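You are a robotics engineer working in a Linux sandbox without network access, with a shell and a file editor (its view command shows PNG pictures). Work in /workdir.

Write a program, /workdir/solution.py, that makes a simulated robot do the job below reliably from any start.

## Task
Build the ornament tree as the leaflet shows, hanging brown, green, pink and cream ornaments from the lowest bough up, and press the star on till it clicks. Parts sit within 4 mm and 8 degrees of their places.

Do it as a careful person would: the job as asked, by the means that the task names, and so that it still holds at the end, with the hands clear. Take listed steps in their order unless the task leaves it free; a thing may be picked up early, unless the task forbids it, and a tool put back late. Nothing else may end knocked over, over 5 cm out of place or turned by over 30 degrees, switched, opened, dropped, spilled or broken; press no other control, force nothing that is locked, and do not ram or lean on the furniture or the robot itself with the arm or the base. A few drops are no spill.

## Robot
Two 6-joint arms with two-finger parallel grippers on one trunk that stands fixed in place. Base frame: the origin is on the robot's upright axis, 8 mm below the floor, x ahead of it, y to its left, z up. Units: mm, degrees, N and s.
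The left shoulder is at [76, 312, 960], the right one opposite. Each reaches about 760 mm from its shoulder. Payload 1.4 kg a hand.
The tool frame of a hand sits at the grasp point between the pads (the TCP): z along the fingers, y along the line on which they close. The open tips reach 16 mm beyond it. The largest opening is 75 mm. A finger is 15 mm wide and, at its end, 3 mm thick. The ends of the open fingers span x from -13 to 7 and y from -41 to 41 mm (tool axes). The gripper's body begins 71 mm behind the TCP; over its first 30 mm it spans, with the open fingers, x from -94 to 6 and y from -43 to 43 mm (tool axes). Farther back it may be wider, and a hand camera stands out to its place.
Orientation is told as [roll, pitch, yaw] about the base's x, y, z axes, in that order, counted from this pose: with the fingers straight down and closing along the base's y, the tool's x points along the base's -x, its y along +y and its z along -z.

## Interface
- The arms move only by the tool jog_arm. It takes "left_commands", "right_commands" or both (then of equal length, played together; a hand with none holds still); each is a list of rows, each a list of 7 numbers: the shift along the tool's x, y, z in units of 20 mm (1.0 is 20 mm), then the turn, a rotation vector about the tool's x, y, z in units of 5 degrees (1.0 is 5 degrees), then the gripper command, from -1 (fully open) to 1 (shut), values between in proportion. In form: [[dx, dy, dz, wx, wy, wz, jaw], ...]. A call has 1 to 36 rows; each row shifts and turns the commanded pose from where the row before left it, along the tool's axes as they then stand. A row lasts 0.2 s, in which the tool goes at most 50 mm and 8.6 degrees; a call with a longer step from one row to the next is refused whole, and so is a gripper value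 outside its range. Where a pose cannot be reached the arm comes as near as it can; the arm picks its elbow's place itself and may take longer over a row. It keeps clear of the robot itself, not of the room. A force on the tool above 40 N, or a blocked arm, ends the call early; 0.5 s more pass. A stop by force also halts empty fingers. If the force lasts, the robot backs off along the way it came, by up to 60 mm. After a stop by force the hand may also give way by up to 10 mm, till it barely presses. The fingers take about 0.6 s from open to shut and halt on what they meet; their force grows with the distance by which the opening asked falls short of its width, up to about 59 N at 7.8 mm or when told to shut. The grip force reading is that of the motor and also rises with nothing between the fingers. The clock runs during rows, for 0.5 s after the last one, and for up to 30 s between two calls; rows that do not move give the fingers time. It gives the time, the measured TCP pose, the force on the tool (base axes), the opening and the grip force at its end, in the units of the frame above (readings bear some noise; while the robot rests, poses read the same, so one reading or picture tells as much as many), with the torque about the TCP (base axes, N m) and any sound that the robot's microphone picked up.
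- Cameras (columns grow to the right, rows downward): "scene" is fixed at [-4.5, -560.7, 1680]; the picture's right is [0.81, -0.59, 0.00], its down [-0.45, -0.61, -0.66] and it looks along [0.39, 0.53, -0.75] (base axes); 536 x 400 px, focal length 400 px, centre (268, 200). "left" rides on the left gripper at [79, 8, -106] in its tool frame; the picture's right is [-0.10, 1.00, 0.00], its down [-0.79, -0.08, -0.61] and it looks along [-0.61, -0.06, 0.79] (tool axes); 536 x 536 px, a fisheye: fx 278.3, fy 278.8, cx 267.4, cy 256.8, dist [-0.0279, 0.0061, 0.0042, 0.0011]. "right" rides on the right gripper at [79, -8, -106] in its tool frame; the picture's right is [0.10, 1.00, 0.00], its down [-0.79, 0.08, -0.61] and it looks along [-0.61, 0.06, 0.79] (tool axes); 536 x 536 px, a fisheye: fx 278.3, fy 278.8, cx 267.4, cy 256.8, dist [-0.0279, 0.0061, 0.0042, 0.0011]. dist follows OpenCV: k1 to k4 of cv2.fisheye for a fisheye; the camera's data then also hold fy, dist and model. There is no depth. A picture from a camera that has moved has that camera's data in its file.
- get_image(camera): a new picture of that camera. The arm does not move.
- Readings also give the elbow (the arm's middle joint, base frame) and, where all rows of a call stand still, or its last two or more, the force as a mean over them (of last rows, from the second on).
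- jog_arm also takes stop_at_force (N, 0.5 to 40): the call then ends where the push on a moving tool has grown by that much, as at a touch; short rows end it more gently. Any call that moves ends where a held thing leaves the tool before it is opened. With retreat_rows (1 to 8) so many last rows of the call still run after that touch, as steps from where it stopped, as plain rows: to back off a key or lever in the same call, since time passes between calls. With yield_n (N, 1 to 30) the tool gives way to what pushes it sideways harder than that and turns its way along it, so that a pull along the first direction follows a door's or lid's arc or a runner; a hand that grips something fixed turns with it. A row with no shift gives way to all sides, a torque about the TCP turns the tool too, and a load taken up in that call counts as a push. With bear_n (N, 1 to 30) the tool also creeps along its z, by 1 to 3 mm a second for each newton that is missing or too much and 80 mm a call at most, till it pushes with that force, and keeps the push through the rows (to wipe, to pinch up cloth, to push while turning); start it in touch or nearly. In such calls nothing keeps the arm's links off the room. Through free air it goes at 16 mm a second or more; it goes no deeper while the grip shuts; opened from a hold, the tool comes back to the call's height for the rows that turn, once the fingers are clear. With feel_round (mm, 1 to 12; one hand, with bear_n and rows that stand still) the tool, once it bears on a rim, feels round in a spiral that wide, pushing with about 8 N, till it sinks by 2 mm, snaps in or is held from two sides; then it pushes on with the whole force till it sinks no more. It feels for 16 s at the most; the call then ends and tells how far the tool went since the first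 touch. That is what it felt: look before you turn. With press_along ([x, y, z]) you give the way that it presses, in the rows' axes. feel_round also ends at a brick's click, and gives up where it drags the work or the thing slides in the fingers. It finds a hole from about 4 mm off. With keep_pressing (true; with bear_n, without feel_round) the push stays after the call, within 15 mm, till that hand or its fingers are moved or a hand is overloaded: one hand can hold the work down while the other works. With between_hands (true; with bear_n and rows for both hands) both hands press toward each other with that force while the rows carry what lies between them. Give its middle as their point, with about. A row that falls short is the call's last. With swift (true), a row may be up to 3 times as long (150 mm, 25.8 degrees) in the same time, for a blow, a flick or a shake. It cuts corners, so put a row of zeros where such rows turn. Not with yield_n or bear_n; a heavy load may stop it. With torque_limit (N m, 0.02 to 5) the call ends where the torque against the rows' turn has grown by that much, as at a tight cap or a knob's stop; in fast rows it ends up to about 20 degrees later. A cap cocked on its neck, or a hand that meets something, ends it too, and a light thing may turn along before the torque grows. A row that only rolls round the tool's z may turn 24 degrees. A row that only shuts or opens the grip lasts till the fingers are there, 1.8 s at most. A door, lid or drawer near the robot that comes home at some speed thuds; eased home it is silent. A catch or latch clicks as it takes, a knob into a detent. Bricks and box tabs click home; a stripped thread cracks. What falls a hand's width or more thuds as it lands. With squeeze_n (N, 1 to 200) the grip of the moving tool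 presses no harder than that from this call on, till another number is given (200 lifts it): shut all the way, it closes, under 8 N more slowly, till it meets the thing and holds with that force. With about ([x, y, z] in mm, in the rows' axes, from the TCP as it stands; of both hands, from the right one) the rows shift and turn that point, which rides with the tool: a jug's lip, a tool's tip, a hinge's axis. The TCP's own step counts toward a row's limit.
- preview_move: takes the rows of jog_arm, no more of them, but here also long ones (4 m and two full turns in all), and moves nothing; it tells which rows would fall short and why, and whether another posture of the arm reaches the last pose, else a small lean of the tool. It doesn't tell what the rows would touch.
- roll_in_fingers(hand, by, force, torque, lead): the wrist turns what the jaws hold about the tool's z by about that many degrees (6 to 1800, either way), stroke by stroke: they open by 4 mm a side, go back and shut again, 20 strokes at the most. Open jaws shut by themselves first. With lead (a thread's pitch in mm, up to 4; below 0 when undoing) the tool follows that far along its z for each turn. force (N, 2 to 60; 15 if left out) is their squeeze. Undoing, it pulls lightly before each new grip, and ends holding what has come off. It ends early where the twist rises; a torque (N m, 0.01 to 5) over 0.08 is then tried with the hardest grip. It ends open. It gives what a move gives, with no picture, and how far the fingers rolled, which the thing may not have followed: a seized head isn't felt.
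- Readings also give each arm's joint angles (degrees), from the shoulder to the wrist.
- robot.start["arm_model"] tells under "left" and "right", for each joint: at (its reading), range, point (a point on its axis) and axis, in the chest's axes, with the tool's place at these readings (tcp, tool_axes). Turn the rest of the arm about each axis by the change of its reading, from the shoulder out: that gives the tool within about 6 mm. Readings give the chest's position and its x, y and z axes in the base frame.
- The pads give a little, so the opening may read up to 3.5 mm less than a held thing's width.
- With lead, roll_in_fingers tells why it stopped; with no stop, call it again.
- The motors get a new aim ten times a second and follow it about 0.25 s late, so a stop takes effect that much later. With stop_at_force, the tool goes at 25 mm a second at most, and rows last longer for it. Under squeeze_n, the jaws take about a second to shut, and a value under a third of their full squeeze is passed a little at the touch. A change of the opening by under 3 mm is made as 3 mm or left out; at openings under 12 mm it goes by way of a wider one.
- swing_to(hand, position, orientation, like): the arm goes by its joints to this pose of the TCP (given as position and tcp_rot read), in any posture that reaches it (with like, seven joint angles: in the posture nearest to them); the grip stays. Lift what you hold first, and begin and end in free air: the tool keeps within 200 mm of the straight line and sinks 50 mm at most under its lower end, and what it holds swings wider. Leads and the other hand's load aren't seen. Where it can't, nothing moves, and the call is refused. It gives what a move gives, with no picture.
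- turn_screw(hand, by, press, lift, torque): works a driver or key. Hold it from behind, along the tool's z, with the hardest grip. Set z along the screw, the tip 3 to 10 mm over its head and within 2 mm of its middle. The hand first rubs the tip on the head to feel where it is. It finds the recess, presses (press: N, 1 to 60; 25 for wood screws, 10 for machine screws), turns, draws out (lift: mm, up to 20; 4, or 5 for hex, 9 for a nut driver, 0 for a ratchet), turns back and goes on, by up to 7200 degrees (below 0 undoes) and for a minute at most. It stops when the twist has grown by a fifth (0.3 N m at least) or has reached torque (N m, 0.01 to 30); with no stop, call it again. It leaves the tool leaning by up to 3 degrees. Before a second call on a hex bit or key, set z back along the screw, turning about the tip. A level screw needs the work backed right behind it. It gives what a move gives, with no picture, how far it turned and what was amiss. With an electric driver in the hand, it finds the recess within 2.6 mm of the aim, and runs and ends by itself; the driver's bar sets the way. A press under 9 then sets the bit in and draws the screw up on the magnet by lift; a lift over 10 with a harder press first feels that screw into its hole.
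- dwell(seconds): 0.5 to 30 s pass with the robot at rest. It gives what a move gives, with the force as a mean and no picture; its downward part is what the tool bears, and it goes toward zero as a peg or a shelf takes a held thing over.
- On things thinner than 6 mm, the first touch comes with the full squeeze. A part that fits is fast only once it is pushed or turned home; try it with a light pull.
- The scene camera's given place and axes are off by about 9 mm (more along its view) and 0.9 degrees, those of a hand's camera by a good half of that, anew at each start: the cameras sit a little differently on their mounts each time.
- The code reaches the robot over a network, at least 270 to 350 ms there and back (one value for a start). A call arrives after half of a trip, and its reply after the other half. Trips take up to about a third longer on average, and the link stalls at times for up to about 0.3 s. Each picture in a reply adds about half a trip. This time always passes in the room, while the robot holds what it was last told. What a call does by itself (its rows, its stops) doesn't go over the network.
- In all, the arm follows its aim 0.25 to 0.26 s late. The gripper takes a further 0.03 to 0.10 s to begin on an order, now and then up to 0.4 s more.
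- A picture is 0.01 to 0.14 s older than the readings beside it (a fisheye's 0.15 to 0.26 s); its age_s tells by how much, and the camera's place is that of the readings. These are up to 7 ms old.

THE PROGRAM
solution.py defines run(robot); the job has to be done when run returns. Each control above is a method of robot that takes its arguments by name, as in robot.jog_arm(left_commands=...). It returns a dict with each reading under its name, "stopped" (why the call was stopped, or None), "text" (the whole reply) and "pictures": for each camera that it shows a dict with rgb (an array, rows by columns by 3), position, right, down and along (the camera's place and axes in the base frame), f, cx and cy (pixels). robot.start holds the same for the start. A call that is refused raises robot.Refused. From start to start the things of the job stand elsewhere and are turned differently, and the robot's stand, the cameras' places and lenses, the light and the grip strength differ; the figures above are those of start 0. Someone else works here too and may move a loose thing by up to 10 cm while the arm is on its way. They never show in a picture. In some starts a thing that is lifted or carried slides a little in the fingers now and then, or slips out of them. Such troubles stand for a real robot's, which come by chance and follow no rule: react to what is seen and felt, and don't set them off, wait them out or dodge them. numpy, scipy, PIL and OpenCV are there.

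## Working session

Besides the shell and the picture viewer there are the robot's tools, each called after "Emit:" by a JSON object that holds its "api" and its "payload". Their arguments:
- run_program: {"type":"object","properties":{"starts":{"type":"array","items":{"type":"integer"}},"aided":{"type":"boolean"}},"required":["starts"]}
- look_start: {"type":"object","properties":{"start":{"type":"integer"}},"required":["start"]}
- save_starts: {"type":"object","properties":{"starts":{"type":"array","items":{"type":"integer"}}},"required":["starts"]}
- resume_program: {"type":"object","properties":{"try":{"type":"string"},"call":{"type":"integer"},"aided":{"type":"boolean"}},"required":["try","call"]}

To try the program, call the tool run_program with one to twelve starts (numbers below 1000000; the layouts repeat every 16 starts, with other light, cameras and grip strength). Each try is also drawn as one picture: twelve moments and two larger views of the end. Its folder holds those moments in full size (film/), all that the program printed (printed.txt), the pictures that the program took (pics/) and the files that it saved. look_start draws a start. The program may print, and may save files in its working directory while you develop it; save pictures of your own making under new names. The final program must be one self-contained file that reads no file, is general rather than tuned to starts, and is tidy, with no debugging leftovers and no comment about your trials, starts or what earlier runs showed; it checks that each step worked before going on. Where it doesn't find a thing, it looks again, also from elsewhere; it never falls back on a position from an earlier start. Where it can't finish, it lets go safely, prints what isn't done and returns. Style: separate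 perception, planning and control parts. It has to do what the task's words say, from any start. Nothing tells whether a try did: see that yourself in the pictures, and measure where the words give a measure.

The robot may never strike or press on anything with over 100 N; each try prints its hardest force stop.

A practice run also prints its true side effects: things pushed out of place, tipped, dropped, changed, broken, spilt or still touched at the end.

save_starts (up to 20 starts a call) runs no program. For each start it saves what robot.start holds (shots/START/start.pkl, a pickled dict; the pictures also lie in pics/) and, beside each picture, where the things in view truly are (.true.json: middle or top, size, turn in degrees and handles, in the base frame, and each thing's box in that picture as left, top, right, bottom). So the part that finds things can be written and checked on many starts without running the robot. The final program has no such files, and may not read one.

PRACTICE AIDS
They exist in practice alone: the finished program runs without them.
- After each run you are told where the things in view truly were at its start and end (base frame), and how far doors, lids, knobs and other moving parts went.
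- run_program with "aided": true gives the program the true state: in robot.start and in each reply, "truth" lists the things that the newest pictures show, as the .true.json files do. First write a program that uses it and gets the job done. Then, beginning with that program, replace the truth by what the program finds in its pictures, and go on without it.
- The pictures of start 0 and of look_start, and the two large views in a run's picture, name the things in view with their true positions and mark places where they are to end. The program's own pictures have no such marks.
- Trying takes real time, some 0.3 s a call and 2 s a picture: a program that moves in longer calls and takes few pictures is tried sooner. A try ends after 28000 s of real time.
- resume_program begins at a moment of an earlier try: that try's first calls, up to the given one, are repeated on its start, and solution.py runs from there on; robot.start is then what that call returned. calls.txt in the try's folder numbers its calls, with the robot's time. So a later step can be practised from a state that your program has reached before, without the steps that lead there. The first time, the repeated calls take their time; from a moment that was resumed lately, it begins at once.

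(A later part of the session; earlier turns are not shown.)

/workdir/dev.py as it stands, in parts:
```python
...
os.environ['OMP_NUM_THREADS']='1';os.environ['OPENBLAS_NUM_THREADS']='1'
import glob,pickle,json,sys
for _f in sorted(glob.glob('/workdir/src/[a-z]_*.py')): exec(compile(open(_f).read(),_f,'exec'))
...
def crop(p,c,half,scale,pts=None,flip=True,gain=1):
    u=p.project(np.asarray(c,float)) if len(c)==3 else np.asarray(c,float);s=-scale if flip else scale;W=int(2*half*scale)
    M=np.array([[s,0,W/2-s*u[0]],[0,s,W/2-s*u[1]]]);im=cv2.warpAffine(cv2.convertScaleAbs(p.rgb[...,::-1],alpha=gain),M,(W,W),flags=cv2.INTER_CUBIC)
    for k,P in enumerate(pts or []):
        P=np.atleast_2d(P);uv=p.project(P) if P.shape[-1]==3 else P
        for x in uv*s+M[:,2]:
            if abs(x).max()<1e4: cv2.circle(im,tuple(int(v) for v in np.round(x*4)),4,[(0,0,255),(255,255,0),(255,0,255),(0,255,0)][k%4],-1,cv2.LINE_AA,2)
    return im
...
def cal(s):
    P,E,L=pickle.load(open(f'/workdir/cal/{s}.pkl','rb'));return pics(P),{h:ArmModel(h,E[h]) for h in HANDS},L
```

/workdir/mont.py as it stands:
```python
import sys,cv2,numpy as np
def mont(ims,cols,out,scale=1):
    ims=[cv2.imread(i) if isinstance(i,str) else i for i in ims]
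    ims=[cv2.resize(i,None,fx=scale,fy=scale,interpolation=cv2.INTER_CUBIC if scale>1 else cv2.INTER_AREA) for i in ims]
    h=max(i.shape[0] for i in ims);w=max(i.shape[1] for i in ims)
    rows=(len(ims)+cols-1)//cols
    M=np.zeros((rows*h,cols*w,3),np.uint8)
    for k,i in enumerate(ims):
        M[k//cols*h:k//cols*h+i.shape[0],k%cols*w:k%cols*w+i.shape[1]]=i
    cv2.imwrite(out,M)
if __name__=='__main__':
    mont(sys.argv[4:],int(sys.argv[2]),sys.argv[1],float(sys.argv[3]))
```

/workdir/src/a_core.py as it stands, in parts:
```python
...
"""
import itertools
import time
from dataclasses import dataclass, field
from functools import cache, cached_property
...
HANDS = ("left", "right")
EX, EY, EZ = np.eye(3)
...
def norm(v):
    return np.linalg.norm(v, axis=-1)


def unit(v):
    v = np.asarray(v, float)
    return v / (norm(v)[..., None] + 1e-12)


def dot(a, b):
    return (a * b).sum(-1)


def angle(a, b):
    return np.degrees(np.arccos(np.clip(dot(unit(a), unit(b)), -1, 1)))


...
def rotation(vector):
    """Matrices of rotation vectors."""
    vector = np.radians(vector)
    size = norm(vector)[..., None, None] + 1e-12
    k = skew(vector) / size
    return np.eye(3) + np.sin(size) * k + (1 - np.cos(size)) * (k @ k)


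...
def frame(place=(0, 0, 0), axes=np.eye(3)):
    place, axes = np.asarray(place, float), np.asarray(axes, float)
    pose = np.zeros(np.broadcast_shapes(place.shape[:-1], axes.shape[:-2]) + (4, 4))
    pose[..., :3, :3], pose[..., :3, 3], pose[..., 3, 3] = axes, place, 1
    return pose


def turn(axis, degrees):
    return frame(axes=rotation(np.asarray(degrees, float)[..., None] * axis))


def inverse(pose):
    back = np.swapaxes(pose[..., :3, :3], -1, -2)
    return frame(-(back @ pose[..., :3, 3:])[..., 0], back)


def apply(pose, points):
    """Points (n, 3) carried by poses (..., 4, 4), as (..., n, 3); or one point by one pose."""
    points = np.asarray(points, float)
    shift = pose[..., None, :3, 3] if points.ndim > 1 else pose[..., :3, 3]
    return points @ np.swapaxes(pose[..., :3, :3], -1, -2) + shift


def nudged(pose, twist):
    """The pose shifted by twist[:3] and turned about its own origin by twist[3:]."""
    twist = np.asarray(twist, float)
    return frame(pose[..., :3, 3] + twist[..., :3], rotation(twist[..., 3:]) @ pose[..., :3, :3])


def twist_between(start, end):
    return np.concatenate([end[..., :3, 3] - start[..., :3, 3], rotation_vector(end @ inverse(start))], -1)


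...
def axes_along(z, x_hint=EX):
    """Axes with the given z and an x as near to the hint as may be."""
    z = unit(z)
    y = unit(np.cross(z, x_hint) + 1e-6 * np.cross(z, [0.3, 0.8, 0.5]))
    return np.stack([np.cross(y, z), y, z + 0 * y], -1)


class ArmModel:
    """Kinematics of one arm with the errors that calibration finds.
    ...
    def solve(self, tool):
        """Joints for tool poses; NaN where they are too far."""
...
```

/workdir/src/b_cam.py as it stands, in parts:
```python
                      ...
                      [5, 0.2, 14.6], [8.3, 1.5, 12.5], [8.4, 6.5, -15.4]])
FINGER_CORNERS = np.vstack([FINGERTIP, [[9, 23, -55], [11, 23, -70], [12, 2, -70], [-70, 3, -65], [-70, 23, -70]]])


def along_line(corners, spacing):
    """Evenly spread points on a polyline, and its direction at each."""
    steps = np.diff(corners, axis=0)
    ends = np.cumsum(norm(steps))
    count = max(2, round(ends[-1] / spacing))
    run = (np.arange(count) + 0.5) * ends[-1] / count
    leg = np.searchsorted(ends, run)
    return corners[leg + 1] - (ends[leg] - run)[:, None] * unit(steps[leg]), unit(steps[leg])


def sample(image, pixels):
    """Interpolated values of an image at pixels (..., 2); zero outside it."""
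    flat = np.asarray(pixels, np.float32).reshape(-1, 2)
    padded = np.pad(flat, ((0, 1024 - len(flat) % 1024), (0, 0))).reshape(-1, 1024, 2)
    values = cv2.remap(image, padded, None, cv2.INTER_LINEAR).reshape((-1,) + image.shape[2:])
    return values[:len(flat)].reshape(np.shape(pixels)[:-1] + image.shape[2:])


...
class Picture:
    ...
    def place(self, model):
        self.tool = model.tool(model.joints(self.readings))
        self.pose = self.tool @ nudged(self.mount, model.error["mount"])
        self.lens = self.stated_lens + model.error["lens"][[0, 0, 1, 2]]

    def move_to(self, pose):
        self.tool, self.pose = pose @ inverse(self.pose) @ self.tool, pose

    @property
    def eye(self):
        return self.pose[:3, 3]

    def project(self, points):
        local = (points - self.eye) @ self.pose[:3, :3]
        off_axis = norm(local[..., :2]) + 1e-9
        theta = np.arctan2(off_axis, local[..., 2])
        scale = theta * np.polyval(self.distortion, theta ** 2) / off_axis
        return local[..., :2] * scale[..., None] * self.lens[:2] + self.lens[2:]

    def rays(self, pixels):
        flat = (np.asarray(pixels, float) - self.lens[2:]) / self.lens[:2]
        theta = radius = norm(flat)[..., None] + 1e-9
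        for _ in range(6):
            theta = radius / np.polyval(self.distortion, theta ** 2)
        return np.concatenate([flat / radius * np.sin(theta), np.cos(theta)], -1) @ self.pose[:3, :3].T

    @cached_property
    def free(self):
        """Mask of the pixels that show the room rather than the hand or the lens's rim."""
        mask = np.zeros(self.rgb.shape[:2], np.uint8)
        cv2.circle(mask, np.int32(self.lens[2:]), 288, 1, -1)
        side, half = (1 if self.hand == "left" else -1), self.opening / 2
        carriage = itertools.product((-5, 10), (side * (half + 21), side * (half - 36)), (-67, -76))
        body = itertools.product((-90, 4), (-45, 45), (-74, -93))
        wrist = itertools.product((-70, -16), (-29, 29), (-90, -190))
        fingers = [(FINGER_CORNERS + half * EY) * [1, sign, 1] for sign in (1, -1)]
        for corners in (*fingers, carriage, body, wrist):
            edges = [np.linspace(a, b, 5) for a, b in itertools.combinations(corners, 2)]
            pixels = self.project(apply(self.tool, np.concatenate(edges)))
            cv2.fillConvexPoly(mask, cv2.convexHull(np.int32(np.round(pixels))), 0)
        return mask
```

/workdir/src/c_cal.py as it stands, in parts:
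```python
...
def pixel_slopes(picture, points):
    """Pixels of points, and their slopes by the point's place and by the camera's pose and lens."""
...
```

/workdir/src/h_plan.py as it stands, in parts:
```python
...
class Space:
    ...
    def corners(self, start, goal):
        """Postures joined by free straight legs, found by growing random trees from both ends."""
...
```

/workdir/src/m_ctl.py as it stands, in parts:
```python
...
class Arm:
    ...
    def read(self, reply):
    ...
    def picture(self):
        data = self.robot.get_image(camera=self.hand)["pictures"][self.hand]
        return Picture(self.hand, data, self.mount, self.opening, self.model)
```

View /workdir/v/a.png

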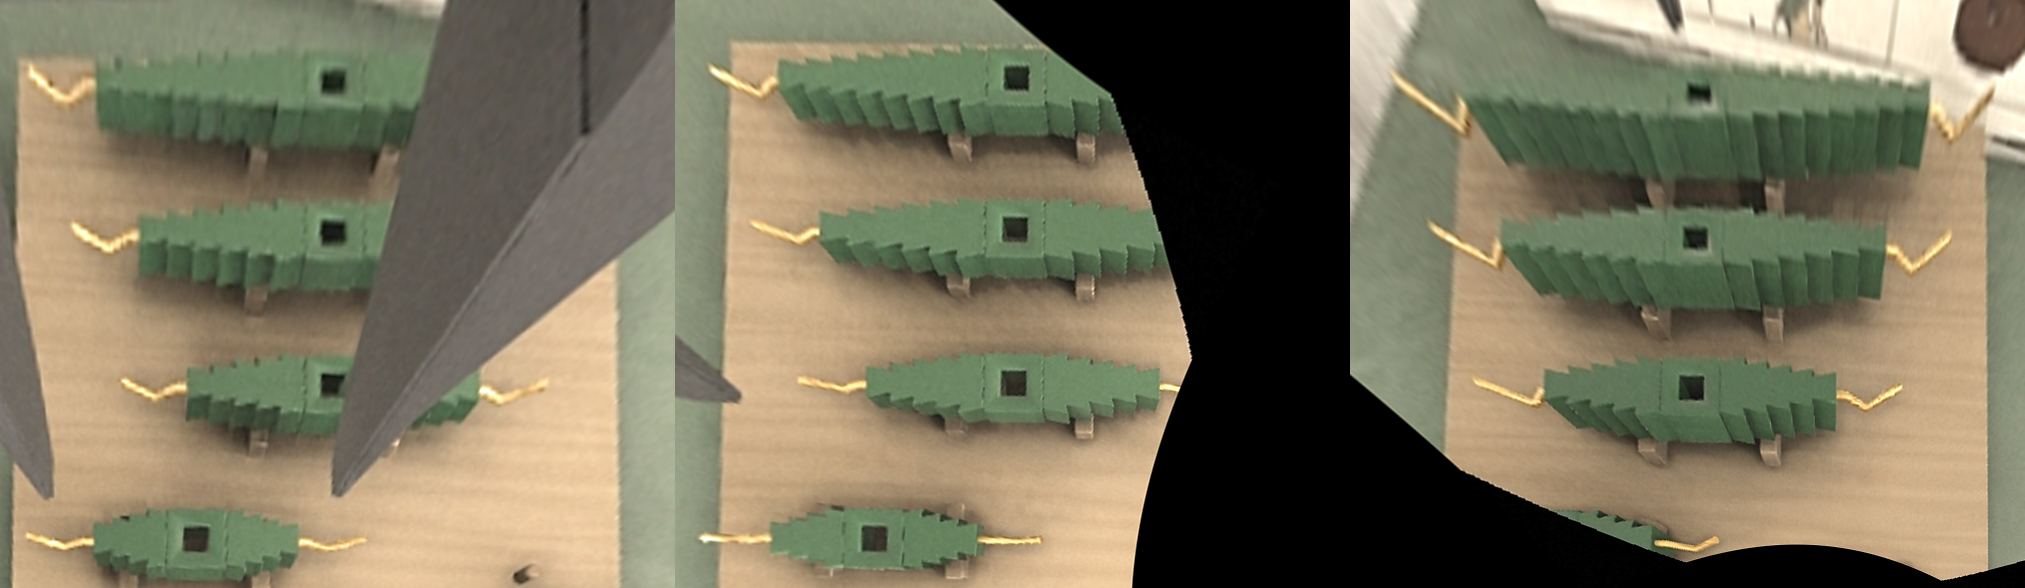

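```bash
cd /workdir; python3 - <<'E'
s=open('src/b_cam.py').read().rstrip('\n')
s+='''

    @cached_property
    def colours(self):
        """The picture with the grey wrist made neutral and the table's green at one brightness."""
        wrist = self.rgb[400:520, 220:300].mean((0, 1)) + 8
        neutral = np.float32((self.rgb + 8.0) * wrist.mean() / wrist)
        tone = tones(cv2.blur(neutral, (7, 7)))
        table = (self.free > 0) & (norm(tone[..., 1:] - [-0.09, 0.12]) < 0.025)
        level = np.exp(np.percentile(tone[table, 0], 60)) if table.sum() > 1500 else 1.5 * wrist.mean()
        return cv2.GaussianBlur(np.float32(neutral / level), (0, 0), 0.7)

    @cached_property
    def likeness(self):
        """For each material, how well each pixel's colour fits it, from 0 to 255."""
        tone = tones(self.colours)
        maps = {}
        for name, (mean, spread) in MATERIALS.items():
            misfit = (((tone - np.float32(mean)) / np.float32(spread)) ** 2).sum(-1)
            maps[name] = np.uint8(255 / (1 + (misfit / 6) ** 3))
        return maps


'''
s=s.replace('''def along_line''','''# Mean and spread of the logarithms of brightness, red over green, and green over blue.
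MATERIALS = {
    "table": ((-0.05, -0.09, 0.12), (0.25, 0.02, 0.025)),
    "board": ((0.0, 0.17, 0.21), (0.2, 0.025, 0.03)),
    "wood": ((0.3, 0.17, 0.33), (0.25, 0.04, 0.06)),
    "walnut": ((-0.4, 0.33, 0.14), (0.3, 0.05, 0.05)),
    "fir": ((-0.55, -0.3, 0.27), (0.35, 0.07, 0.06)),
    "gold": ((0.25, 0.18, 0.7), (0.35, 0.07, 0.14)),
    "brown": ((-1.1, 0.2, 0.15), (0.35, 0.08, 0.08)),
    "green": ((-0.7, -0.16, 0.14), (0.35, 0.07, 0.06)),
    "pink": ((-0.5, 0.6, -0.08), (0.4, 0.15, 0.07)),
    "cream": ((-0.05, 0.07, 0.08), (0.35, 0.03, 0.035)),
    "hole": ((-1.3, 0.1, 0.1), (0.4, 0.2, 0.2)),
}


def tones(rgb):
    red, green, blue = np.moveaxis(np.log(rgb + 1e-3), -1, 0)
    return np.stack([(red + green + blue) / 3, red - green, green - blue], -1)


def along_line''',1).replace('23, -70]]])\n\n\n# Mean','23, -70]]])\n# Mean')
open('src/b_cam.py','w').write(s)
E
cat > src/d_fit.py <<'E'
# =============================================================================
# Perception: fitting shapes to pictures
# =============================================================================

class Solid:
    """A convex piece of a shape."""

    def __init__(self, material, corners):
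        hull = ConvexHull(corners)
        self.material, self.corners = material, hull.points[hull.vertices]
        self.planes = np.unique(hull.equations.round(4), axis=0)
        self.centre = (self.corners.min(0) + self.corners.max(0)) / 2
        self.radius = norm(self.corners - self.centre).max()

    def entry(self, eye, rays):
        """How far each ray goes before it enters; infinite if it passes by."""
        distance = np.full(len(rays), np.inf)
        near = np.flatnonzero(norm(np.cross(self.centre - eye, rays)) < self.radius)
        slope = rays[near] @ self.planes[:, :3].T + 1e-12
        crossing = -(self.planes[:, :3] @ eye + self.planes[:, 3]) / slope
        enter, leave = np.where(slope < 0, crossing, 0).max(1), np.where(slope > 0, crossing, np.inf).min(1)
        distance[near] = np.where(enter < leave, enter, np.inf)
        return distance


def silhouette(corners, eye, spacing):
    """Points on the outline of a convex piece, and the outward direction at each."""
    local = (corners - eye) @ axes_along(unit(corners - eye).mean(0))
    order = cv2.convexHull(np.float32(1000 * local[:, :2] / local[:, 2:]), returnPoints=False).ravel()
    points, tangents = along_line(corners[np.r_[order, order[0]]], spacing)
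    return points, unit(np.cross(tangents, points - eye))


@dataclass(eq=False)
class Shape:
    """How a thing looks: convex solids, gold wires and the rims of dark holes."""

    solids: list
    wires: list = ()
    holes: list = ()

    def marks(self, eye, spacing):
        """(material, points, outward directions) of the lines that an eye could see."""
        marks = [(solid.material, *silhouette(solid.corners, eye, spacing)) for solid in self.solids if solid.material]
        for wire in self.wires:
            points, tangents = along_line(wire, spacing / 2)
            marks.append(("wire", points, unit(np.cross(tangents, points - eye))))
        for rim in self.holes:
            if angle(eye - rim.mean(0), rim.mean(0)) < 64:
                marks.append(("hole", *silhouette(rim, eye, spacing / 2)))
        return marks


@dataclass
class Guess:
    """A shape's supposed pose and its spread (shift, turn); fitting tells what share of its lines were seen."""

    shape: Shape
    pose: np.ndarray
    spread: tuple = (0.01,) * 6
    support: float = 0.0
    seen: dict = field(default_factory=dict)
    doubt: np.ndarray = None


def visible_marks(guess, guesses, picture):
    """A guess's marks that nothing hides and that stand out from what lies behind them."""
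    eye = apply(inverse(guess.pose), picture.eye)
    for material, points, outward in guess.shape.marks(eye, np.clip(norm(eye) / 90, 1.3, 3.5)):
        beside = apply(guess.pose, points + 0.5 * outward)
        rays, depth = unit(beside - picture.eye), norm(beside - picture.eye)
        clear = sample(picture.free, picture.project(beside)) > 0
        for other in guesses if clear.any() else ():
            local = apply(inverse(other.pose), picture.eye), rays @ other.pose[:3, :3]
            for solid in other.shape.solids:
                leeway = 60 if solid.material == material else -5 if material == "hole" else 1
                clear &= solid.entry(*local) > depth + leeway
        if clear.any():
            yield material, points[clear], outward[clear]


def find_lines(picture, material, pixels, across, scale, reach):
    """Offset (in pixels) and strength of the best edge or wire within reach on each search line."""
    span = int(2 * reach) + 14
    offsets = np.arange(-span, span + 1) / 2
    lines = pixels[:, None] + across[:, None] * offsets[:, None]
    aside = across[:, None, ::-1] * [0.7, -0.7]
    colours = (sample(picture.colours, lines + aside) + sample(picture.colours, lines - aside)) / 2

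    def at(values, offset):
        return np.roll(values, -round(2 * offset), 1)

    if material == "wire":
        half = np.clip(scale + 1.5, 2, 5)
        yellow = ndimage.gaussian_filter1d(colours @ np.float32([0.4, 0.6, -1]), max(scale, 0.8), 1)
        response = yellow - (at(yellow, half) + at(yellow, -half)) / 2
        rise = np.maximum(yellow - np.maximum(at(yellow, half), at(yellow, -half)), 0)
        strength = rise ** 2 / (rise ** 2 + 0.07 ** 2)
    else:
        step = at(colours, 1) - at(colours, -1)
        response = norm(step - 0.55 * step.mean(-1, keepdims=True))
        contrast = response / (colours.mean(-1) + 0.5)
        like = sample(picture.likeness[material], lines) / 255
        inside, outside = (at(like, -1.5) + at(like, -2.5)) / 2, (at(like, 2) + at(like, 3)) / 2
        plausible = step.sum(-1) > 0 if material == "hole" else 1 - 0.75 * outside
        strength = contrast ** 2 / (contrast ** 2 + 0.05 ** 2) * np.sqrt(inside) * plausible
    free = sample(picture.free, lines) > 0
    before, after = at(response, -0.5), at(response, 0.5)
    strength *= (response > before) & (response >= after) & at(free, 2.5) & at(free, -2.5) & (abs(offsets) <= reach)
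    best = np.arange(len(pixels)), (strength * np.exp(-(offsets / reach) ** 2)).argmax(1)
    shift = (after - before)[best] / (4 * (2 * response - before - after)[best] + 1e-9)
    return offsets[best[1]] + np.clip(shift, -0.25, 0.25), strength[best]


def fit(guesses, pictures, reach, wobble=(0.7, 0.1)):
    """Moves the guesses till their lines lie on those of the pictures; gives each picture's corrected pose."""
    first, starts = 6 * len(guesses), [guess.pose for guess in guesses]
    swell = first + 6 * len(pictures)
    # The state holds a twist for each guess and each picture, and by how much blur swells each outline.
    stiffness = np.concatenate([guess.spread for guess in guesses] + [np.repeat(wobble, 3)] * len(pictures)
                               + [[0.1] * len(guesses) * len(pictures)]) ** -2.0
    state, views = np.zeros(len(stiffness)), [picture.twin() for picture in pictures]
    reaches = np.repeat(np.geomspace(reach, 1.0, 2 + int(np.log2(reach))), 3)
    for round_, reach in enumerate(reaches):
        if round_ % 3 == 0:
            marks = [(g, v, *mark) for g, guess in enumerate(guesses) for v, view in enumerate(views)
                     for mark in visible_marks(guess, guesses, view)]
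        normal, slope = np.diag(stiffness), -stiffness * state
        tally = [{} for _ in guesses]
        for g, v, material, points, outward in marks:
            pose, view = guesses[g].pose, views[v]
            places = apply(pose, points)
            pixels, by_place, by_camera = pixel_slopes(view, places)
            along = (by_place @ np.cross(outward @ pose[:3, :3].T, places - view.eye)[..., None])[..., 0]
            across = unit(along[:, ::-1] * [-1, 1])
            scale = view.lens[0] / np.median(norm(places - view.eye))
            within = np.clip(reach * scale, 2.0, 25)
            miss, strength = find_lines(view, material, pixels, across, scale, within)
            rows = np.zeros((len(miss), len(state)))
            by_shift = (across[:, None] @ by_place)[:, 0]
            rows[:, 6 * g:6 * g + 6] = np.hstack([by_shift, np.cross(np.radians(places - pose[:3, 3]), by_shift)])
            rows[:, first + 6 * v:first + 6 * v + 6] = (across[:, None] @ by_camera)[:, 0, :6]
            rows[:, swell + g * len(views) + v] = {"wire": 0, "hole": 0}.get(material, 1)
            noise = np.hypot(0.7, ROUGHNESS.get(material, 0) * scale)
            weight = strength / (1 + (miss / max(within / 3, noise)) ** 2) / noise ** 2
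            normal += rows.T @ (rows * weight[:, None])
            slope += rows.T @ (weight * miss)
            hits = (strength > 0.25) & (abs(miss) < 1.5 * noise)
            tally[g][material] = tally[g].get(material, 0) + np.array([hits.sum(), len(hits)])
        state += np.linalg.solve(normal, slope)
        for g, guess in enumerate(guesses):
            guess.pose = nudged(starts[g], state[6 * g:6 * g + 6])
        for v, view in enumerate(views):
            view.move_to(nudged(pictures[v].pose, state[first + 6 * v:first + 6 * v + 6]))
        state[swell:] = 0
    doubts = np.sqrt(np.diag(np.linalg.inv(normal)))
    for g, guess in enumerate(guesses):
        hits, count = sum(tally[g].values(), np.array([0, 5]))
        guess.support, guess.doubt = hits / count, doubts[6 * g:6 * g + 6]
        guess.seen = {material: hits / (count + 3) for material, (hits, count) in tally[g].items()}
    return views


E
python3 - <<'E'
s=open('/workdir/src/b_cam.py').read()
s=s.replace('''    @property
    def eye''','''    def twin(self):
        """A copy that shares the image data and may be moved by itself."""
        twin = copy.copy(self)
        twin.free, twin.colours, twin.likeness = self.free, self.colours, self.likeness
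        return twin

    @property
    def eye''').replace('''}


def tones''','''}
# How far serrated and pleated outlines stray from their smooth models.
ROUGHNESS = {"fir": 0.8, "brown": 0.5, "green": 0.5, "pink": 0.5, "cream": 0.5}


def tones''')
open('/workdir/src/b_cam.py','w').write(s)
s=open('/workdir/src/a_core.py').read().replace('import itertools\nimport time\n','import copy\nimport itertools\n')
open('/workdir/src/a_core.py','w').write(s)
s=open('/workdir/dev.py').read().replace('import glob,','import time,glob,')
s+='''
def show(gs,p,half=None,size=300,c=None,gain=1.3):
    g=gs[0];c=g.pose[:3,3] if c is None else c;h=(half or 45)*278/norm(c-p.eye)
    return crop(p,c,h,size/2/h,[apply(g.pose,m[1]) for g in gs for m in visible_marks(g,gs,p)],gain=gain)
def truth(s):
    T={}
    for f in glob.glob(f'/workdir/shots/{s}/pics/*.true.json'):
        for t in json.load(open(f))['things']: T[(t['name'],*t['centre'])]=t
    return list(T.values())
'''
open('/workdir/dev.py','w').write(s)
E
cat > shp.py <<'E'
def circle(radius,count=24):
    return radius*rotation(np.linspace(0,360,count+1)[:,None]*EZ)[:,:,0]
def lathe(*profile): return np.concatenate([circle(1.005*r)+z*EZ for r,z in profile])
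def mirrored(*corners): return np.array([np.multiply(c,s) for c in corners for s in itertools.product((1,-1),repeat=3)],float)
def holes(z,h=5.25): return [np.array([(x,y,s*z) for x in(h,-h) for y in (h,-h)]) for s in(1,-1)]
def m_bead(r0=15.5,r1=15,r2=13.3,r3=10.5,h=17.5,hw=5.25,hd=1.2): return Shape([Solid('wood',lathe(*[(r,s*z) for s in(1,-1) for r,z in((r0,0),(r1,6),(r2,12),(r3,h))]))],holes=holes(h-hd,hw))
def m_trunk(r0=19,r1=13.5,h=32.5,hw=5.25,hd=1.2): return Shape([Solid('walnut',lathe((r0,-h),(r1,h)))],holes=holes(h-hd,hw))
def m_bough(L=41,w0=12,x0=16,w1=5.5,t=7,z0=3,x1=11,z1=-2,x2=27,z2=7,hw=5.25,hd=1.2): return Shape([Solid('fir',mirrored((x0,w0,t),(L,w1,t)))],[np.array([(L,0,z0),(L+x1,0,z1),(L+x2,0,z2)],float)*[s,1,1] for s in(1,-1)],holes(t-hd,hw))
def sph(r,z): return lathe(*[(r*np.cos(a)+1e-3,z+r*np.sin(a)) for a in np.radians(np.arange(-90,91,22.5))])
def m_ball(mat,R=22,cr=6.2,cz=26,rr=12.2,rz=42): return Shape([Solid(mat,sph(R,0)),Solid('wood',sph(cr,cz))],[circle(rr,32)[:,::-1]+rz*EZ])
def m_drop(mat,a=15,b=22,c=20,d=14,e=5,cr=6.2,cz=26,rr=12.2,rz=42): return Shape([Solid(mat,lathe((1,-22),(a,-14),(b,-5),(c,3),(d,12),(e,21))),Solid('wood',sph(cr,cz))],[circle(rr,32)[:,::-1]+rz*EZ])
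def m_star(R=27,r=12,t=4,tr=9,z0=-10,z1=-36,hr=3.5):
    kite=np.array([(x,y,z) for y in(t,-t) for x,z in((0,R),(r*.588,r*.809),(-r*.588,r*.809),(0,-r))])
    return Shape([Solid('gold',apply(turn(EY,72*k),kite)) for k in range(5)]+[Solid('gold',lathe((tr,z0),(tr,z1)))],holes=[circle(hr)+(z1+1)*EZ])
def m_stand(w=5,pr=3.5,ph=16,L=226,dr=80,dh=15): return Shape([Solid('wood',mirrored((w,w,L/2))-L/2*EZ),Solid('wood',lathe((pr,0),(pr,ph))),Solid('walnut',lathe((dr,-L),(dr,-L-dh)))])
E
cat > t2.py <<'E'
exec(open('dev.py').read());exec(open('shp.py').read())
P,M,L=cal('12c');P=[p for k,p in enumerate(P) if k>7]
def best(c,n=5):
    ok=[p for p in P if sample(p.free,p.project(c+np.array([[0,0,0],[15,0,0],[-15,0,0],[0,15,0],[0,-15,0],[0,0,15.]]))).all()]
    return sorted(ok,key=lambda p:norm(p.eye-c))[:n]
off=np.array([3.5,1,-10]);ims=[];G={}
for n,sh,c,R in [('bead',m_bead(),[446,-230,769],turn(EZ,-89)),('trunk',m_trunk(),[449,-336,750],turn(EZ,1)@turn(EX,95)),('bough',m_bough(),[441,542,767],turn(EZ,-80)),('green',m_ball('green'),[443,-135,774],turn(EZ,-89)),('pink',m_drop('pink'),[517,-134,774],turn(EZ,-89)),('stand',m_stand(),[562,130,974],turn(EZ,-110))]:
    g=Guess(sh,frame(c+off)@R,(10,10,10,5,5,10));V=best(c+off,6);t=time.time();V=fit([g],V,10);print(n,round(time.time()-t,2),twist_between(frame(c)@R,g.pose),round(g.support,2),{k:round(float(v),2) for k,v in g.seen.items()},g.doubt)
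    ims+=[show([g],v,55,260) for v in V];G[n]=g.pose
mont(ims,6,'v/a.png');pickle.dump(G,open('G12.pkl','wb'))
E
timeout 200 python3 t2.py
```

```text
bead 0.68 [-2.65 -2.02 -7.34 -0.4   1.23 -0.79] 0.9 {'wood': 0.86, 'hole': 0.96} [0.35 0.37 0.4  0.24 0.24 0.73]
trunk 0.38 [-3.96 -2.27 -6.58 -0.63 17.57 -0.53] 0.63 {'walnut': 0.61, 'hole': 0.87} [0.38 0.41 0.53 0.31 1.42 0.23]
bough 0.75 [ 3.42  1.48 -9.5  -0.74  2.71 -0.42] 0.82 {'fir': 0.83, 'wire': 0.72, 'hole': 0.96} [0.38 0.42 0.43 0.18 0.6  0.11]
green 0.21 [-2.18 -1.72 -8.26 -1.13  1.2   0.89] 0.77 {'green': 0.76, 'wood': 0.62, 'wire': 0.83} [0.37 0.43 0.4  0.26 0.18 0.64]
pink 0.29 [-1.08 -1.3  -9.57 -0.63  1.03  2.62] 0.68 {'pink': 0.69, 'wood': 0.61, 'wire': 0.68} [0.46 0.5  0.44 0.37 0.26 0.83]
stand 0.83 [ 5.68 -0.43 -9.76 -0.01  1.11 -1.74] 0.81 {'wood': 0.95, 'walnut': 0.59} [0.49 0.4  0.39 0.06 0.08 0.66]
```

View /workdir/v/a.png

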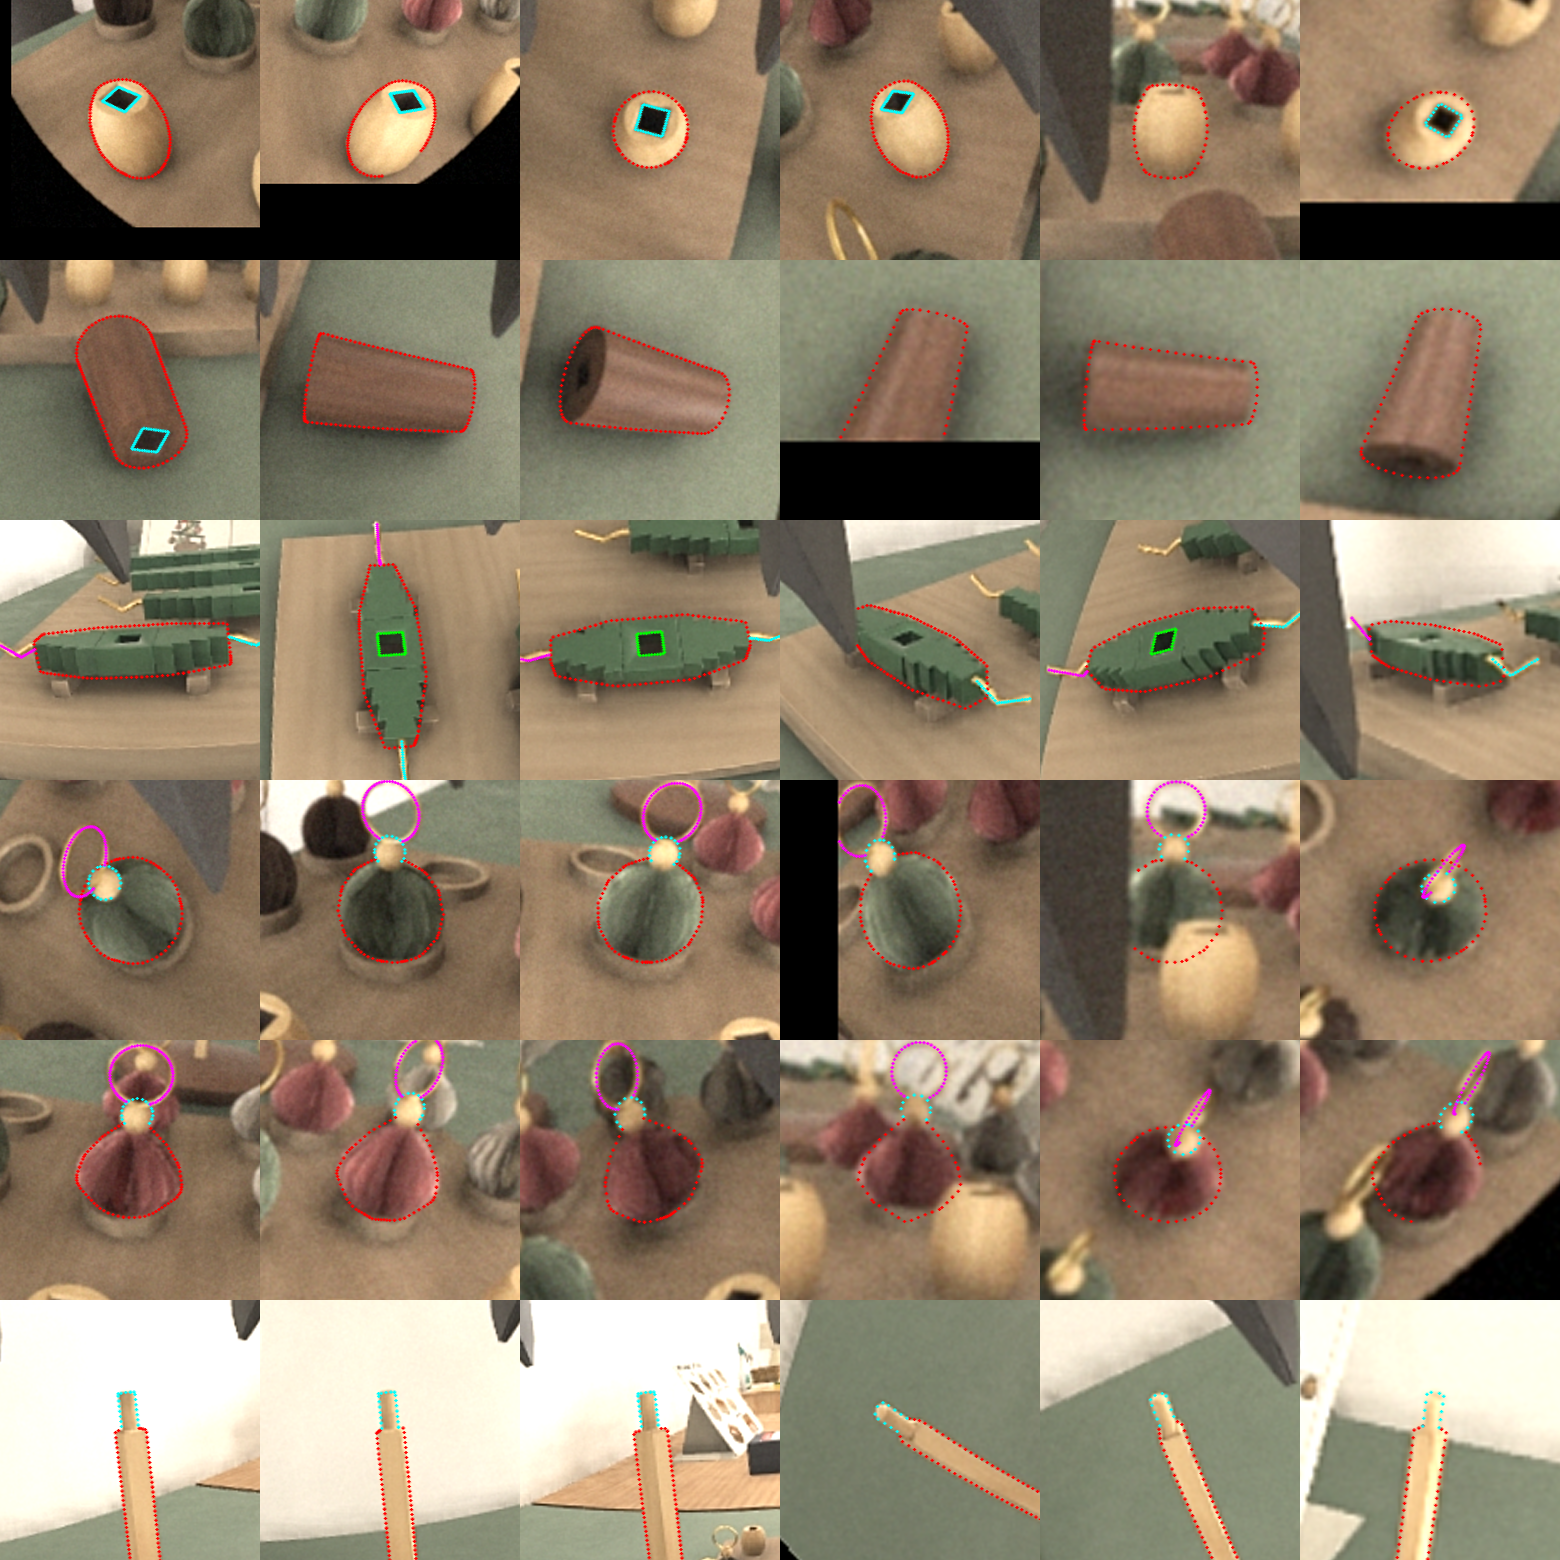

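```bash
cd /workdir; cat > t3.py <<'E'
exec(open('dev.py').read());exec(open('shp.py').read())
import inspect
from functools import partial
from scipy.optimize import least_squares
from scipy.spatial import cKDTree
P,M,L=cal('12c');ALL=P;P=[p for k,p in enumerate(P) if k>7];G=pickle.load(open('G12.pkl','rb'))
def best(c,n=5):
    ok=[p for p in P if sample(p.free,p.project(c+np.array([[0,0,0],[15,0,0],[-15,0,0],[0,15,0],[0,-15,0],[0,0,15.]]))).all()]
    return sorted(ok,key=lambda p:norm(p.eye-c))[:n]
def tune(name,f,poses,keys,n=8):
    d={k:v.default for k,v in inspect.signature(f).parameters.items()};x0=np.array([d[k] for k in keys],float);x=x0.copy()
    for it in range(5):
        obs=[];sup=[]
        for i,T in enumerate(poses):
            g=Guess(f(**dict(zip(keys,x))),T,(10,10,10,5,5,10));V=fit([g],best(T[:3,3],n),6 if it==0 else 2);poses[i]=g.pose;sup.append(round(float(g.support),2))
            for v in V:
                for m,pts,out in visible_marks(g,[g],v):
                    W=apply(g.pose,pts);px=v.project(W);ac=unit(v.project(W+0.1*out@g.pose[:3,:3].T)-px);sc=278/np.median(norm(W-v.eye))
                    mi,st=find_lines(v,m,px,ac,sc,4);k=st>0.25
                    if k.any(): obs.append((apply(inverse(g.pose),v.eye),m,v.rays((px+ac*mi[:,None])[k])@g.pose[:3,:3]))
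        def res(x):
            sh=f(**dict(zip(keys,x)));r=[(x-x0)*0.1];C={}
            for e,m,rays in obs:
                if tuple(e) not in C: C[tuple(e)]=sh.marks(e,0.5)
                mk=[a for a in C[tuple(e)] if a[0]==m]
                if not mk: r.append(np.zeros(len(rays)));continue
                p=unit(np.concatenate([a[1] for a in mk])-e);o=np.concatenate([a[2] for a in mk]);j=cKDTree(p).query(rays)[1];r.append(278*dot(rays-p[j],o[j]))
            return np.concatenate(r)
        for _ in range(2):
            r=res(x);J=np.array([(res(x+0.1*e)-r)/0.1 for e in np.eye(len(x))]).T.clip(-4,4);w=1/(1+r**2);x=x-np.linalg.solve(J.T@(J*w[:,None]),J.T@(w*r))
    print(name,sup,{k:round(float(v),2) for k,v in zip(keys,x)});return poses
def tri(obs):
    A=0;b=0
    for k,x,y in obs:
        r=ALL[k].rays([535-x,385-y]);Q=np.eye(3)-np.outer(r,r);A=A+Q;b=b+Q@ALL[k].eye
    return np.linalg.solve(A,b)
sh=lambda T,d:frame(d)@T
if sys.argv[1]=='a':
  tune('bead',m_bead,[G['bead'],sh(G['bead'],[65,1,-1]),sh(G['bead'],[130,1,-2])],['r0','r1','r2','r3','h','hw','hd'],6)
  tune('trunk',m_trunk,[G['trunk']],['r0','r1','h'])
  tune('ball',partial(m_ball,'green'),[G['green'],sh(G['green'],[-69,-136,2])@turn(EZ,219)],['R','cr','cz','rr','rz'])
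  tune('drop',partial(m_drop,'pink'),[G['pink'],sh(G['pink'],[-1,80,0])],['a','b','c','d','e','cr','cz','rr'])
  tune('stand',m_stand,[G['stand']],['w','pr','ph','L','dr','dh'],14)
else:
  for L_,d in((41,[0,0,0]),(59,[71,-44,-1]),(77,[133,-33,-2]),(95,[196,-22,-3])):
    tune('bough',partial(m_bough,L=L_),[sh(G['bough'],d)],['L','w0','w1','t','z0','x1','z1','z2','hw','hd'])
  c=tri([(8,471,208),(13,283,160),(17,280,160)]);m=tri([(16,307,255),(14,357,194)]);print(c,m)
  G['star']=tune('star',m_star,[frame(c-4*EZ,axes_along(c-4*EZ-m,np.cross(EZ,c-m)))],['R','r','t','tr','z1','hr'])[0];print(G['star'])
  g=Guess(m_star(),G['star']);mont([show([g],v) for v in best(c,6)],6,'v/a.png')
E
timeout 500 python3 t3.py a > o1 2>&1 & timeout 500 python3 t3.py b > o2 2>&1; wait; cat o1 o2
cat > t2.py <<'E'
exec(open('dev.py').read());exec(open('shp.py').read())
for s in range(16):
    P,M,L=cal(s);t=[t for t in truth(s) if 'stand' in t['name']][0];T=frame(np.add(t['centre'],[0,0,112.5]))@turn(EZ,t['yaw'])
    g=Guess(m_stand(),T,(20,20,20,3,3,10));V=sorted([p for p in P if sample(p.free,p.project(T[:3,3]-[[0,0,50],[0,0,220]])).all()],key=lambda p:norm(p.eye-T[:3,3]))[:8]
    fit([g],V,25);d=pickle.load(open(f'shots/{s}/start.pkl','rb'));print(s,len(V),twist_between(T,g.pose),round(g.support,2),d['chest position'],d['chest axes'][2])
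E
timeout 300 python3 t2.py
```

```text
bead [0.9, 0.91, 0.92] {'r0': 15.35, 'r1': 14.93, 'r2': 13.4, 'r3': 10.2, 'h': 17.75, 'hw': 5.15, 'hd': 1.48}
trunk [0.71] {'r0': 19.01, 'r1': 13.87, 'h': 32.4}
ball [0.76, 0.67] {'R': 21.61, 'cr': 6.0, 'cz': 25.31, 'rr': 11.9, 'rz': 42.57}
drop [0.67, 0.72] {'a': 14.3, 'b': 21.37, 'c': 20.77, 'd': 12.68, 'e': 0.51, 'cr': 5.88, 'cz': 24.7, 'rr': 11.88}
stand [0.64] {'w': 5.05, 'pr': 3.4, 'ph': 16.43, 'L': 225.23, 'dr': 79.13, 'dh': 9.53}
bough [0.93] {'L': 41.19, 'w0': 11.86, 'w1': 5.63, 't': 5.59, 'z0': 4.33, 'x1': 13.6, 'z1': -1.02, 'z2': 7.06, 'hw': 5.03, 'hd': 0.42}
bough [0.88] {'L': 59.1, 'w0': 11.86, 'w1': 5.53, 't': 5.72, 'z0': 4.46, 'x1': 13.42, 'z1': -1.0, 'z2': 6.93, 'hw': 5.09, 'hd': 0.63}
bough [0.84] {'L': 78.5, 'w0': 12.14, 'w1': 5.15, 't': 5.89, 'z0': 4.3, 'x1': 13.32, 'z1': -0.99, 'z2': 6.79, 'hw': 5.13, 'hd': 1.18}
bough [0.85] {'L': 97.01, 'w0': 13.53, 'w1': 5.57, 't': 5.57, 'z0': 4.41, 'x1': 13.6, 'z1': -0.59, 'z2': 6.78, 'hw': 5.21, 'hd': 0.81}
[420.17 382.47 761.97] [434.25 340.63 752.19]
star [0.74] {'R': 29.15, 'r': 13.47, 't': 4.61, 'tr': 9.59, 'z1': -38.64, 'hr': 5.02}
[[ -0.97  -0.01  -0.24 424.99]
 [ -0.24   0.09   0.97 377.51]
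 [  0.01   1.    -0.09 753.54]
 [  0.     0.     0.     1.  ]]
0 8 [-2.43  5.93 -5.93 -0.01  0.69 -0.58] 0.84 [-0.2, 0.0, 960.1] [0.0, 0.0, 1.0]
1 8 [2.01 2.33 0.19 0.11 0.78 4.18] 0.67 [-0.2, -0.1, 960.0] [0.0, 0.0, 1.0]
2 8 [-1.44 -5.68 -4.46  0.02  0.39 -6.3 ] 0.73 [0.1, -0.1, 960.1] [0.0, 0.0, 1.0]
3 8 [-0.21  2.1  -4.64 -0.3   0.32  3.28] 0.75 [-0.2, -0.1, 960.1] [0.0, 0.0, 1.0]
4 8 [ 0.62  1.55 -3.28  0.26  0.72  1.45] 0.86 [-0.1, 0.1, 960.0] [0.0, 0.0, 1.0]
5 8 [ 5.33  6.59 -5.29 -0.29  0.85  0.36] 0.8 [0.1, -0.3, 960.1] [0.0, 0.0, 1.0]
6 8 [ 6.69 -1.21 -2.13 -0.12  0.87  1.49] 0.75 [0.2, -0.1, 960.0] [0.0, 0.0, 1.0]
7 8 [ 1.28  2.65 -8.2  -0.07  0.65  0.74] 0.71 [0.2, 0.2, 960.0] [0.0, 0.0, 1.0]
8 8 [ 1.77  2.74 -2.55  0.08  1.04 -4.01] 0.83 [-0.0, 0.1, 960.0] [0.0, 0.0, 1.0]
9 8 [10.28  2.76 -7.4  -0.27  0.74  1.52] 0.73 [0.1, -0.1, 960.1] [0.0, 0.0, 1.0]
10 8 [-9.85 -4.75 -7.37 -0.18  0.89 -3.18] 0.78 [0.1, -0.2, 960.0] [0.0, 0.0, 1.0]
11 8 [ 1.64  1.21 -5.43 -0.3   1.45  9.04] 0.63 [-0.0, -0.1, 960.1] [0.0, 0.0, 1.0]
12 8 [ 10.41  -2.59 -11.94  -0.27   0.79  -2.82] 0.74 [-0.1, 0.1, 960.0] [0.0, 0.0, 1.0]
13 8 [-2.99  0.02 -4.73 -0.09  0.73 -0.17] 0.8 [0.0, -0.1, 960.1] [0.0, 0.0, 1.0]
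14 8 [-0.71  3.23 -4.94 -0.19  1.01  5.52] 0.79 [-0.0, -0.0, 959.9] [0.0, 0.0, 1.0]
15 8 [-0.85  1.3  -8.6  -0.13  1.04 -2.23] 0.75 [0.1, 0.1, 960.1] [0.0, 0.0, 1.0]
```

View /workdir/v/a.png

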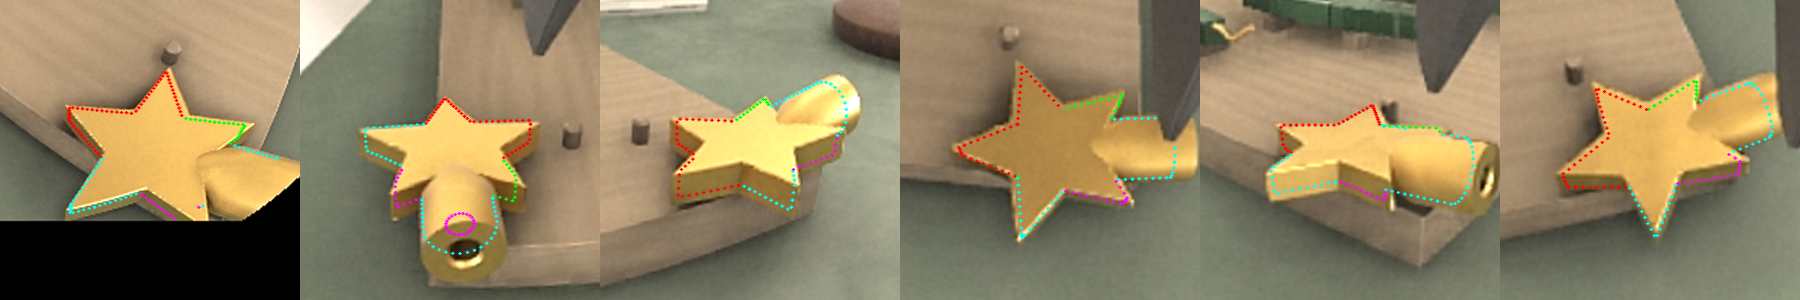

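```bash
cd /workdir; cat > t2.py <<'E'
exec(open('dev.py').read())
E={h:np.array([cal(s)[1][h].errors for s in range(16)]) for h in HANDS}
for h in HANDS:
    print(h,ArmModel(h,E[h].mean(0)).error);
print(ArmModel(h,np.r_[E['left'],E['right']].std(0)).error)
for s in (0,1,2): print([ (p.stated_lens,p.distortion*100) for p in cal(s)[0][::9]])
d=pickle.load(open(f'shots/3/start.pkl','rb'));print(d['arm_model']['left'])
E
timeout 300 python3 t2.py | sed 's/array//g'
sed -i 's/def m_star(R=27,r=12,t=4,tr=9,z0=-10,z1=-36,hr=3.5)/def m_star(R=30,r=13.5,t=4.8,tr=9.5,z0=-20,z1=-44,hr=3.5)/; s/lathe((tr,z0),(tr,z1))/lathe((t,-8),(tr,z0),(tr,z1))/' shp.py
sed -i 's/^    tune(.bough/    0 and tune("bough/; s/tune("bough./tune("bough"/' t3.py; timeout 300 python3 t3.py b
```

```text
left {'offset': ([ 0.  ,  0.28, -0.03, -0.24,  0.37, -0.93]), 'sag': ([0.04, 0.04, 0.25, 0.25]), 'play': ([0.11, 0.11]), 'base': ([-0.6 ,  0.66, -0.28]), 'lean': ([-0.  , -0.02]), 'length': ([ 0.06,  0.08, -0.01]), 'mount': ([ 1.01,  1.43, -2.27,  0.  , -0.15, -0.19]), 'lens': ([0.31, 0.25, 0.46])}
right {'offset': ([-0.1 ,  0.35,  0.14, -0.07, -0.32,  0.5 ]), 'sag': ([0.03, 0.04, 0.25, 0.25]), 'play': ([0.11, 0.11]), 'base': ([ 0.8 , -0.49,  0.03]), 'lean': ([0.  , 0.02]), 'length': ([0.03, 0.08, 0.01]), 'mount': ([ 0.23,  0.76,  0.63,  0.03, -0.24,  0.02]), 'lens': ([0.18, 0.01, 0.11])}
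{'offset': ([0.7 , 0.23, 0.35, 1.75, 1.64, 2.37]), 'sag': ([0.01, 0.  , 0.01, 0.01]), 'play': ([0.  , 0.01]), 'base': ([3.51, 2.48, 1.47]), 'lean': ([0.07, 0.06]), 'length': ([0.12, 0.09, 0.02]), 'mount': ([4.8 , 2.64, 4.48, 0.34, 0.26, 0.26]), 'lens': ([0.3 , 0.38, 0.39])}
[(([278.3, 278.8, 267.4, 256.8]), ([  0.11,   0.42,   0.61,  -2.79, 100.  ])), (([278.3, 278.8, 267.4, 256.8]), ([  0.11,   0.42,   0.61,  -2.79, 100.  ]))]
[(([278.3, 278.8, 267.4, 256.8]), ([  0.11,   0.42,   0.61,  -2.79, 100.  ])), (([278.3, 278.8, 267.4, 256.8]), ([  0.11,   0.42,   0.61,  -2.79, 100.  ]))]
[(([278.3, 278.8, 267.4, 256.8]), ([  0.11,   0.42,   0.61,  -2.79, 100.  ])), (([278.3, 278.8, 267.4, 256.8]), ([  0.11,   0.42,   0.61,  -2.79, 100.  ]))]
{'at': [-12.36, 6.63, 0.0, 99.13, 74.27, 90.37, -12.22], 'range': [[-148.0, 173.0], [-88.0, 118.0], [0.0, 0.0], [2.0, 175.0], [-88.0, 88.0], [2.0, 178.0], [-118.0, 118.0]], 'point': [[60.0, 300.0, -40.9], [79.5, 304.3, 0.0], [79.5, 304.3, 0.0], [109.3, 310.8, 262.2], [355.6, 364.7, 253.4], [394.1, 373.2, 179.4], [355.4, 365.0, 144.1]], 'axis': [[0.0, 0.0, -1.0], [-0.214, 0.9768, 0.0], [0.0, 0.0, 0.0], [-0.214, 0.9768, 0.0], [-0.214, 0.9768, 0.0], [0.9768, 0.214, -0.0005], [0.0019, -0.0062, 1.0]], 'slides': [False, False, False, False, False, False, False], 'tcp': [311.2, 365.7, 13.2], 'tool_axes': [[-1.0, -0.0025, 0.0019], [-0.0025, 1.0, 0.0062], [-0.0019, 0.0062, -1.0]]}
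[420.17 382.47 761.97] [434.25 340.63 752.19]
star [0.87] {'R': 29.71, 'r': 13.86, 't': 4.74, 'tr': 9.79, 'z1': -43.51, 'hr': 3.66}
[[ -0.97  -0.    -0.25 425.97]
 [ -0.24   0.09   0.97 377.24]
 [  0.02   1.    -0.09 751.97]
 [  0.     0.     0.     1.  ]]
```

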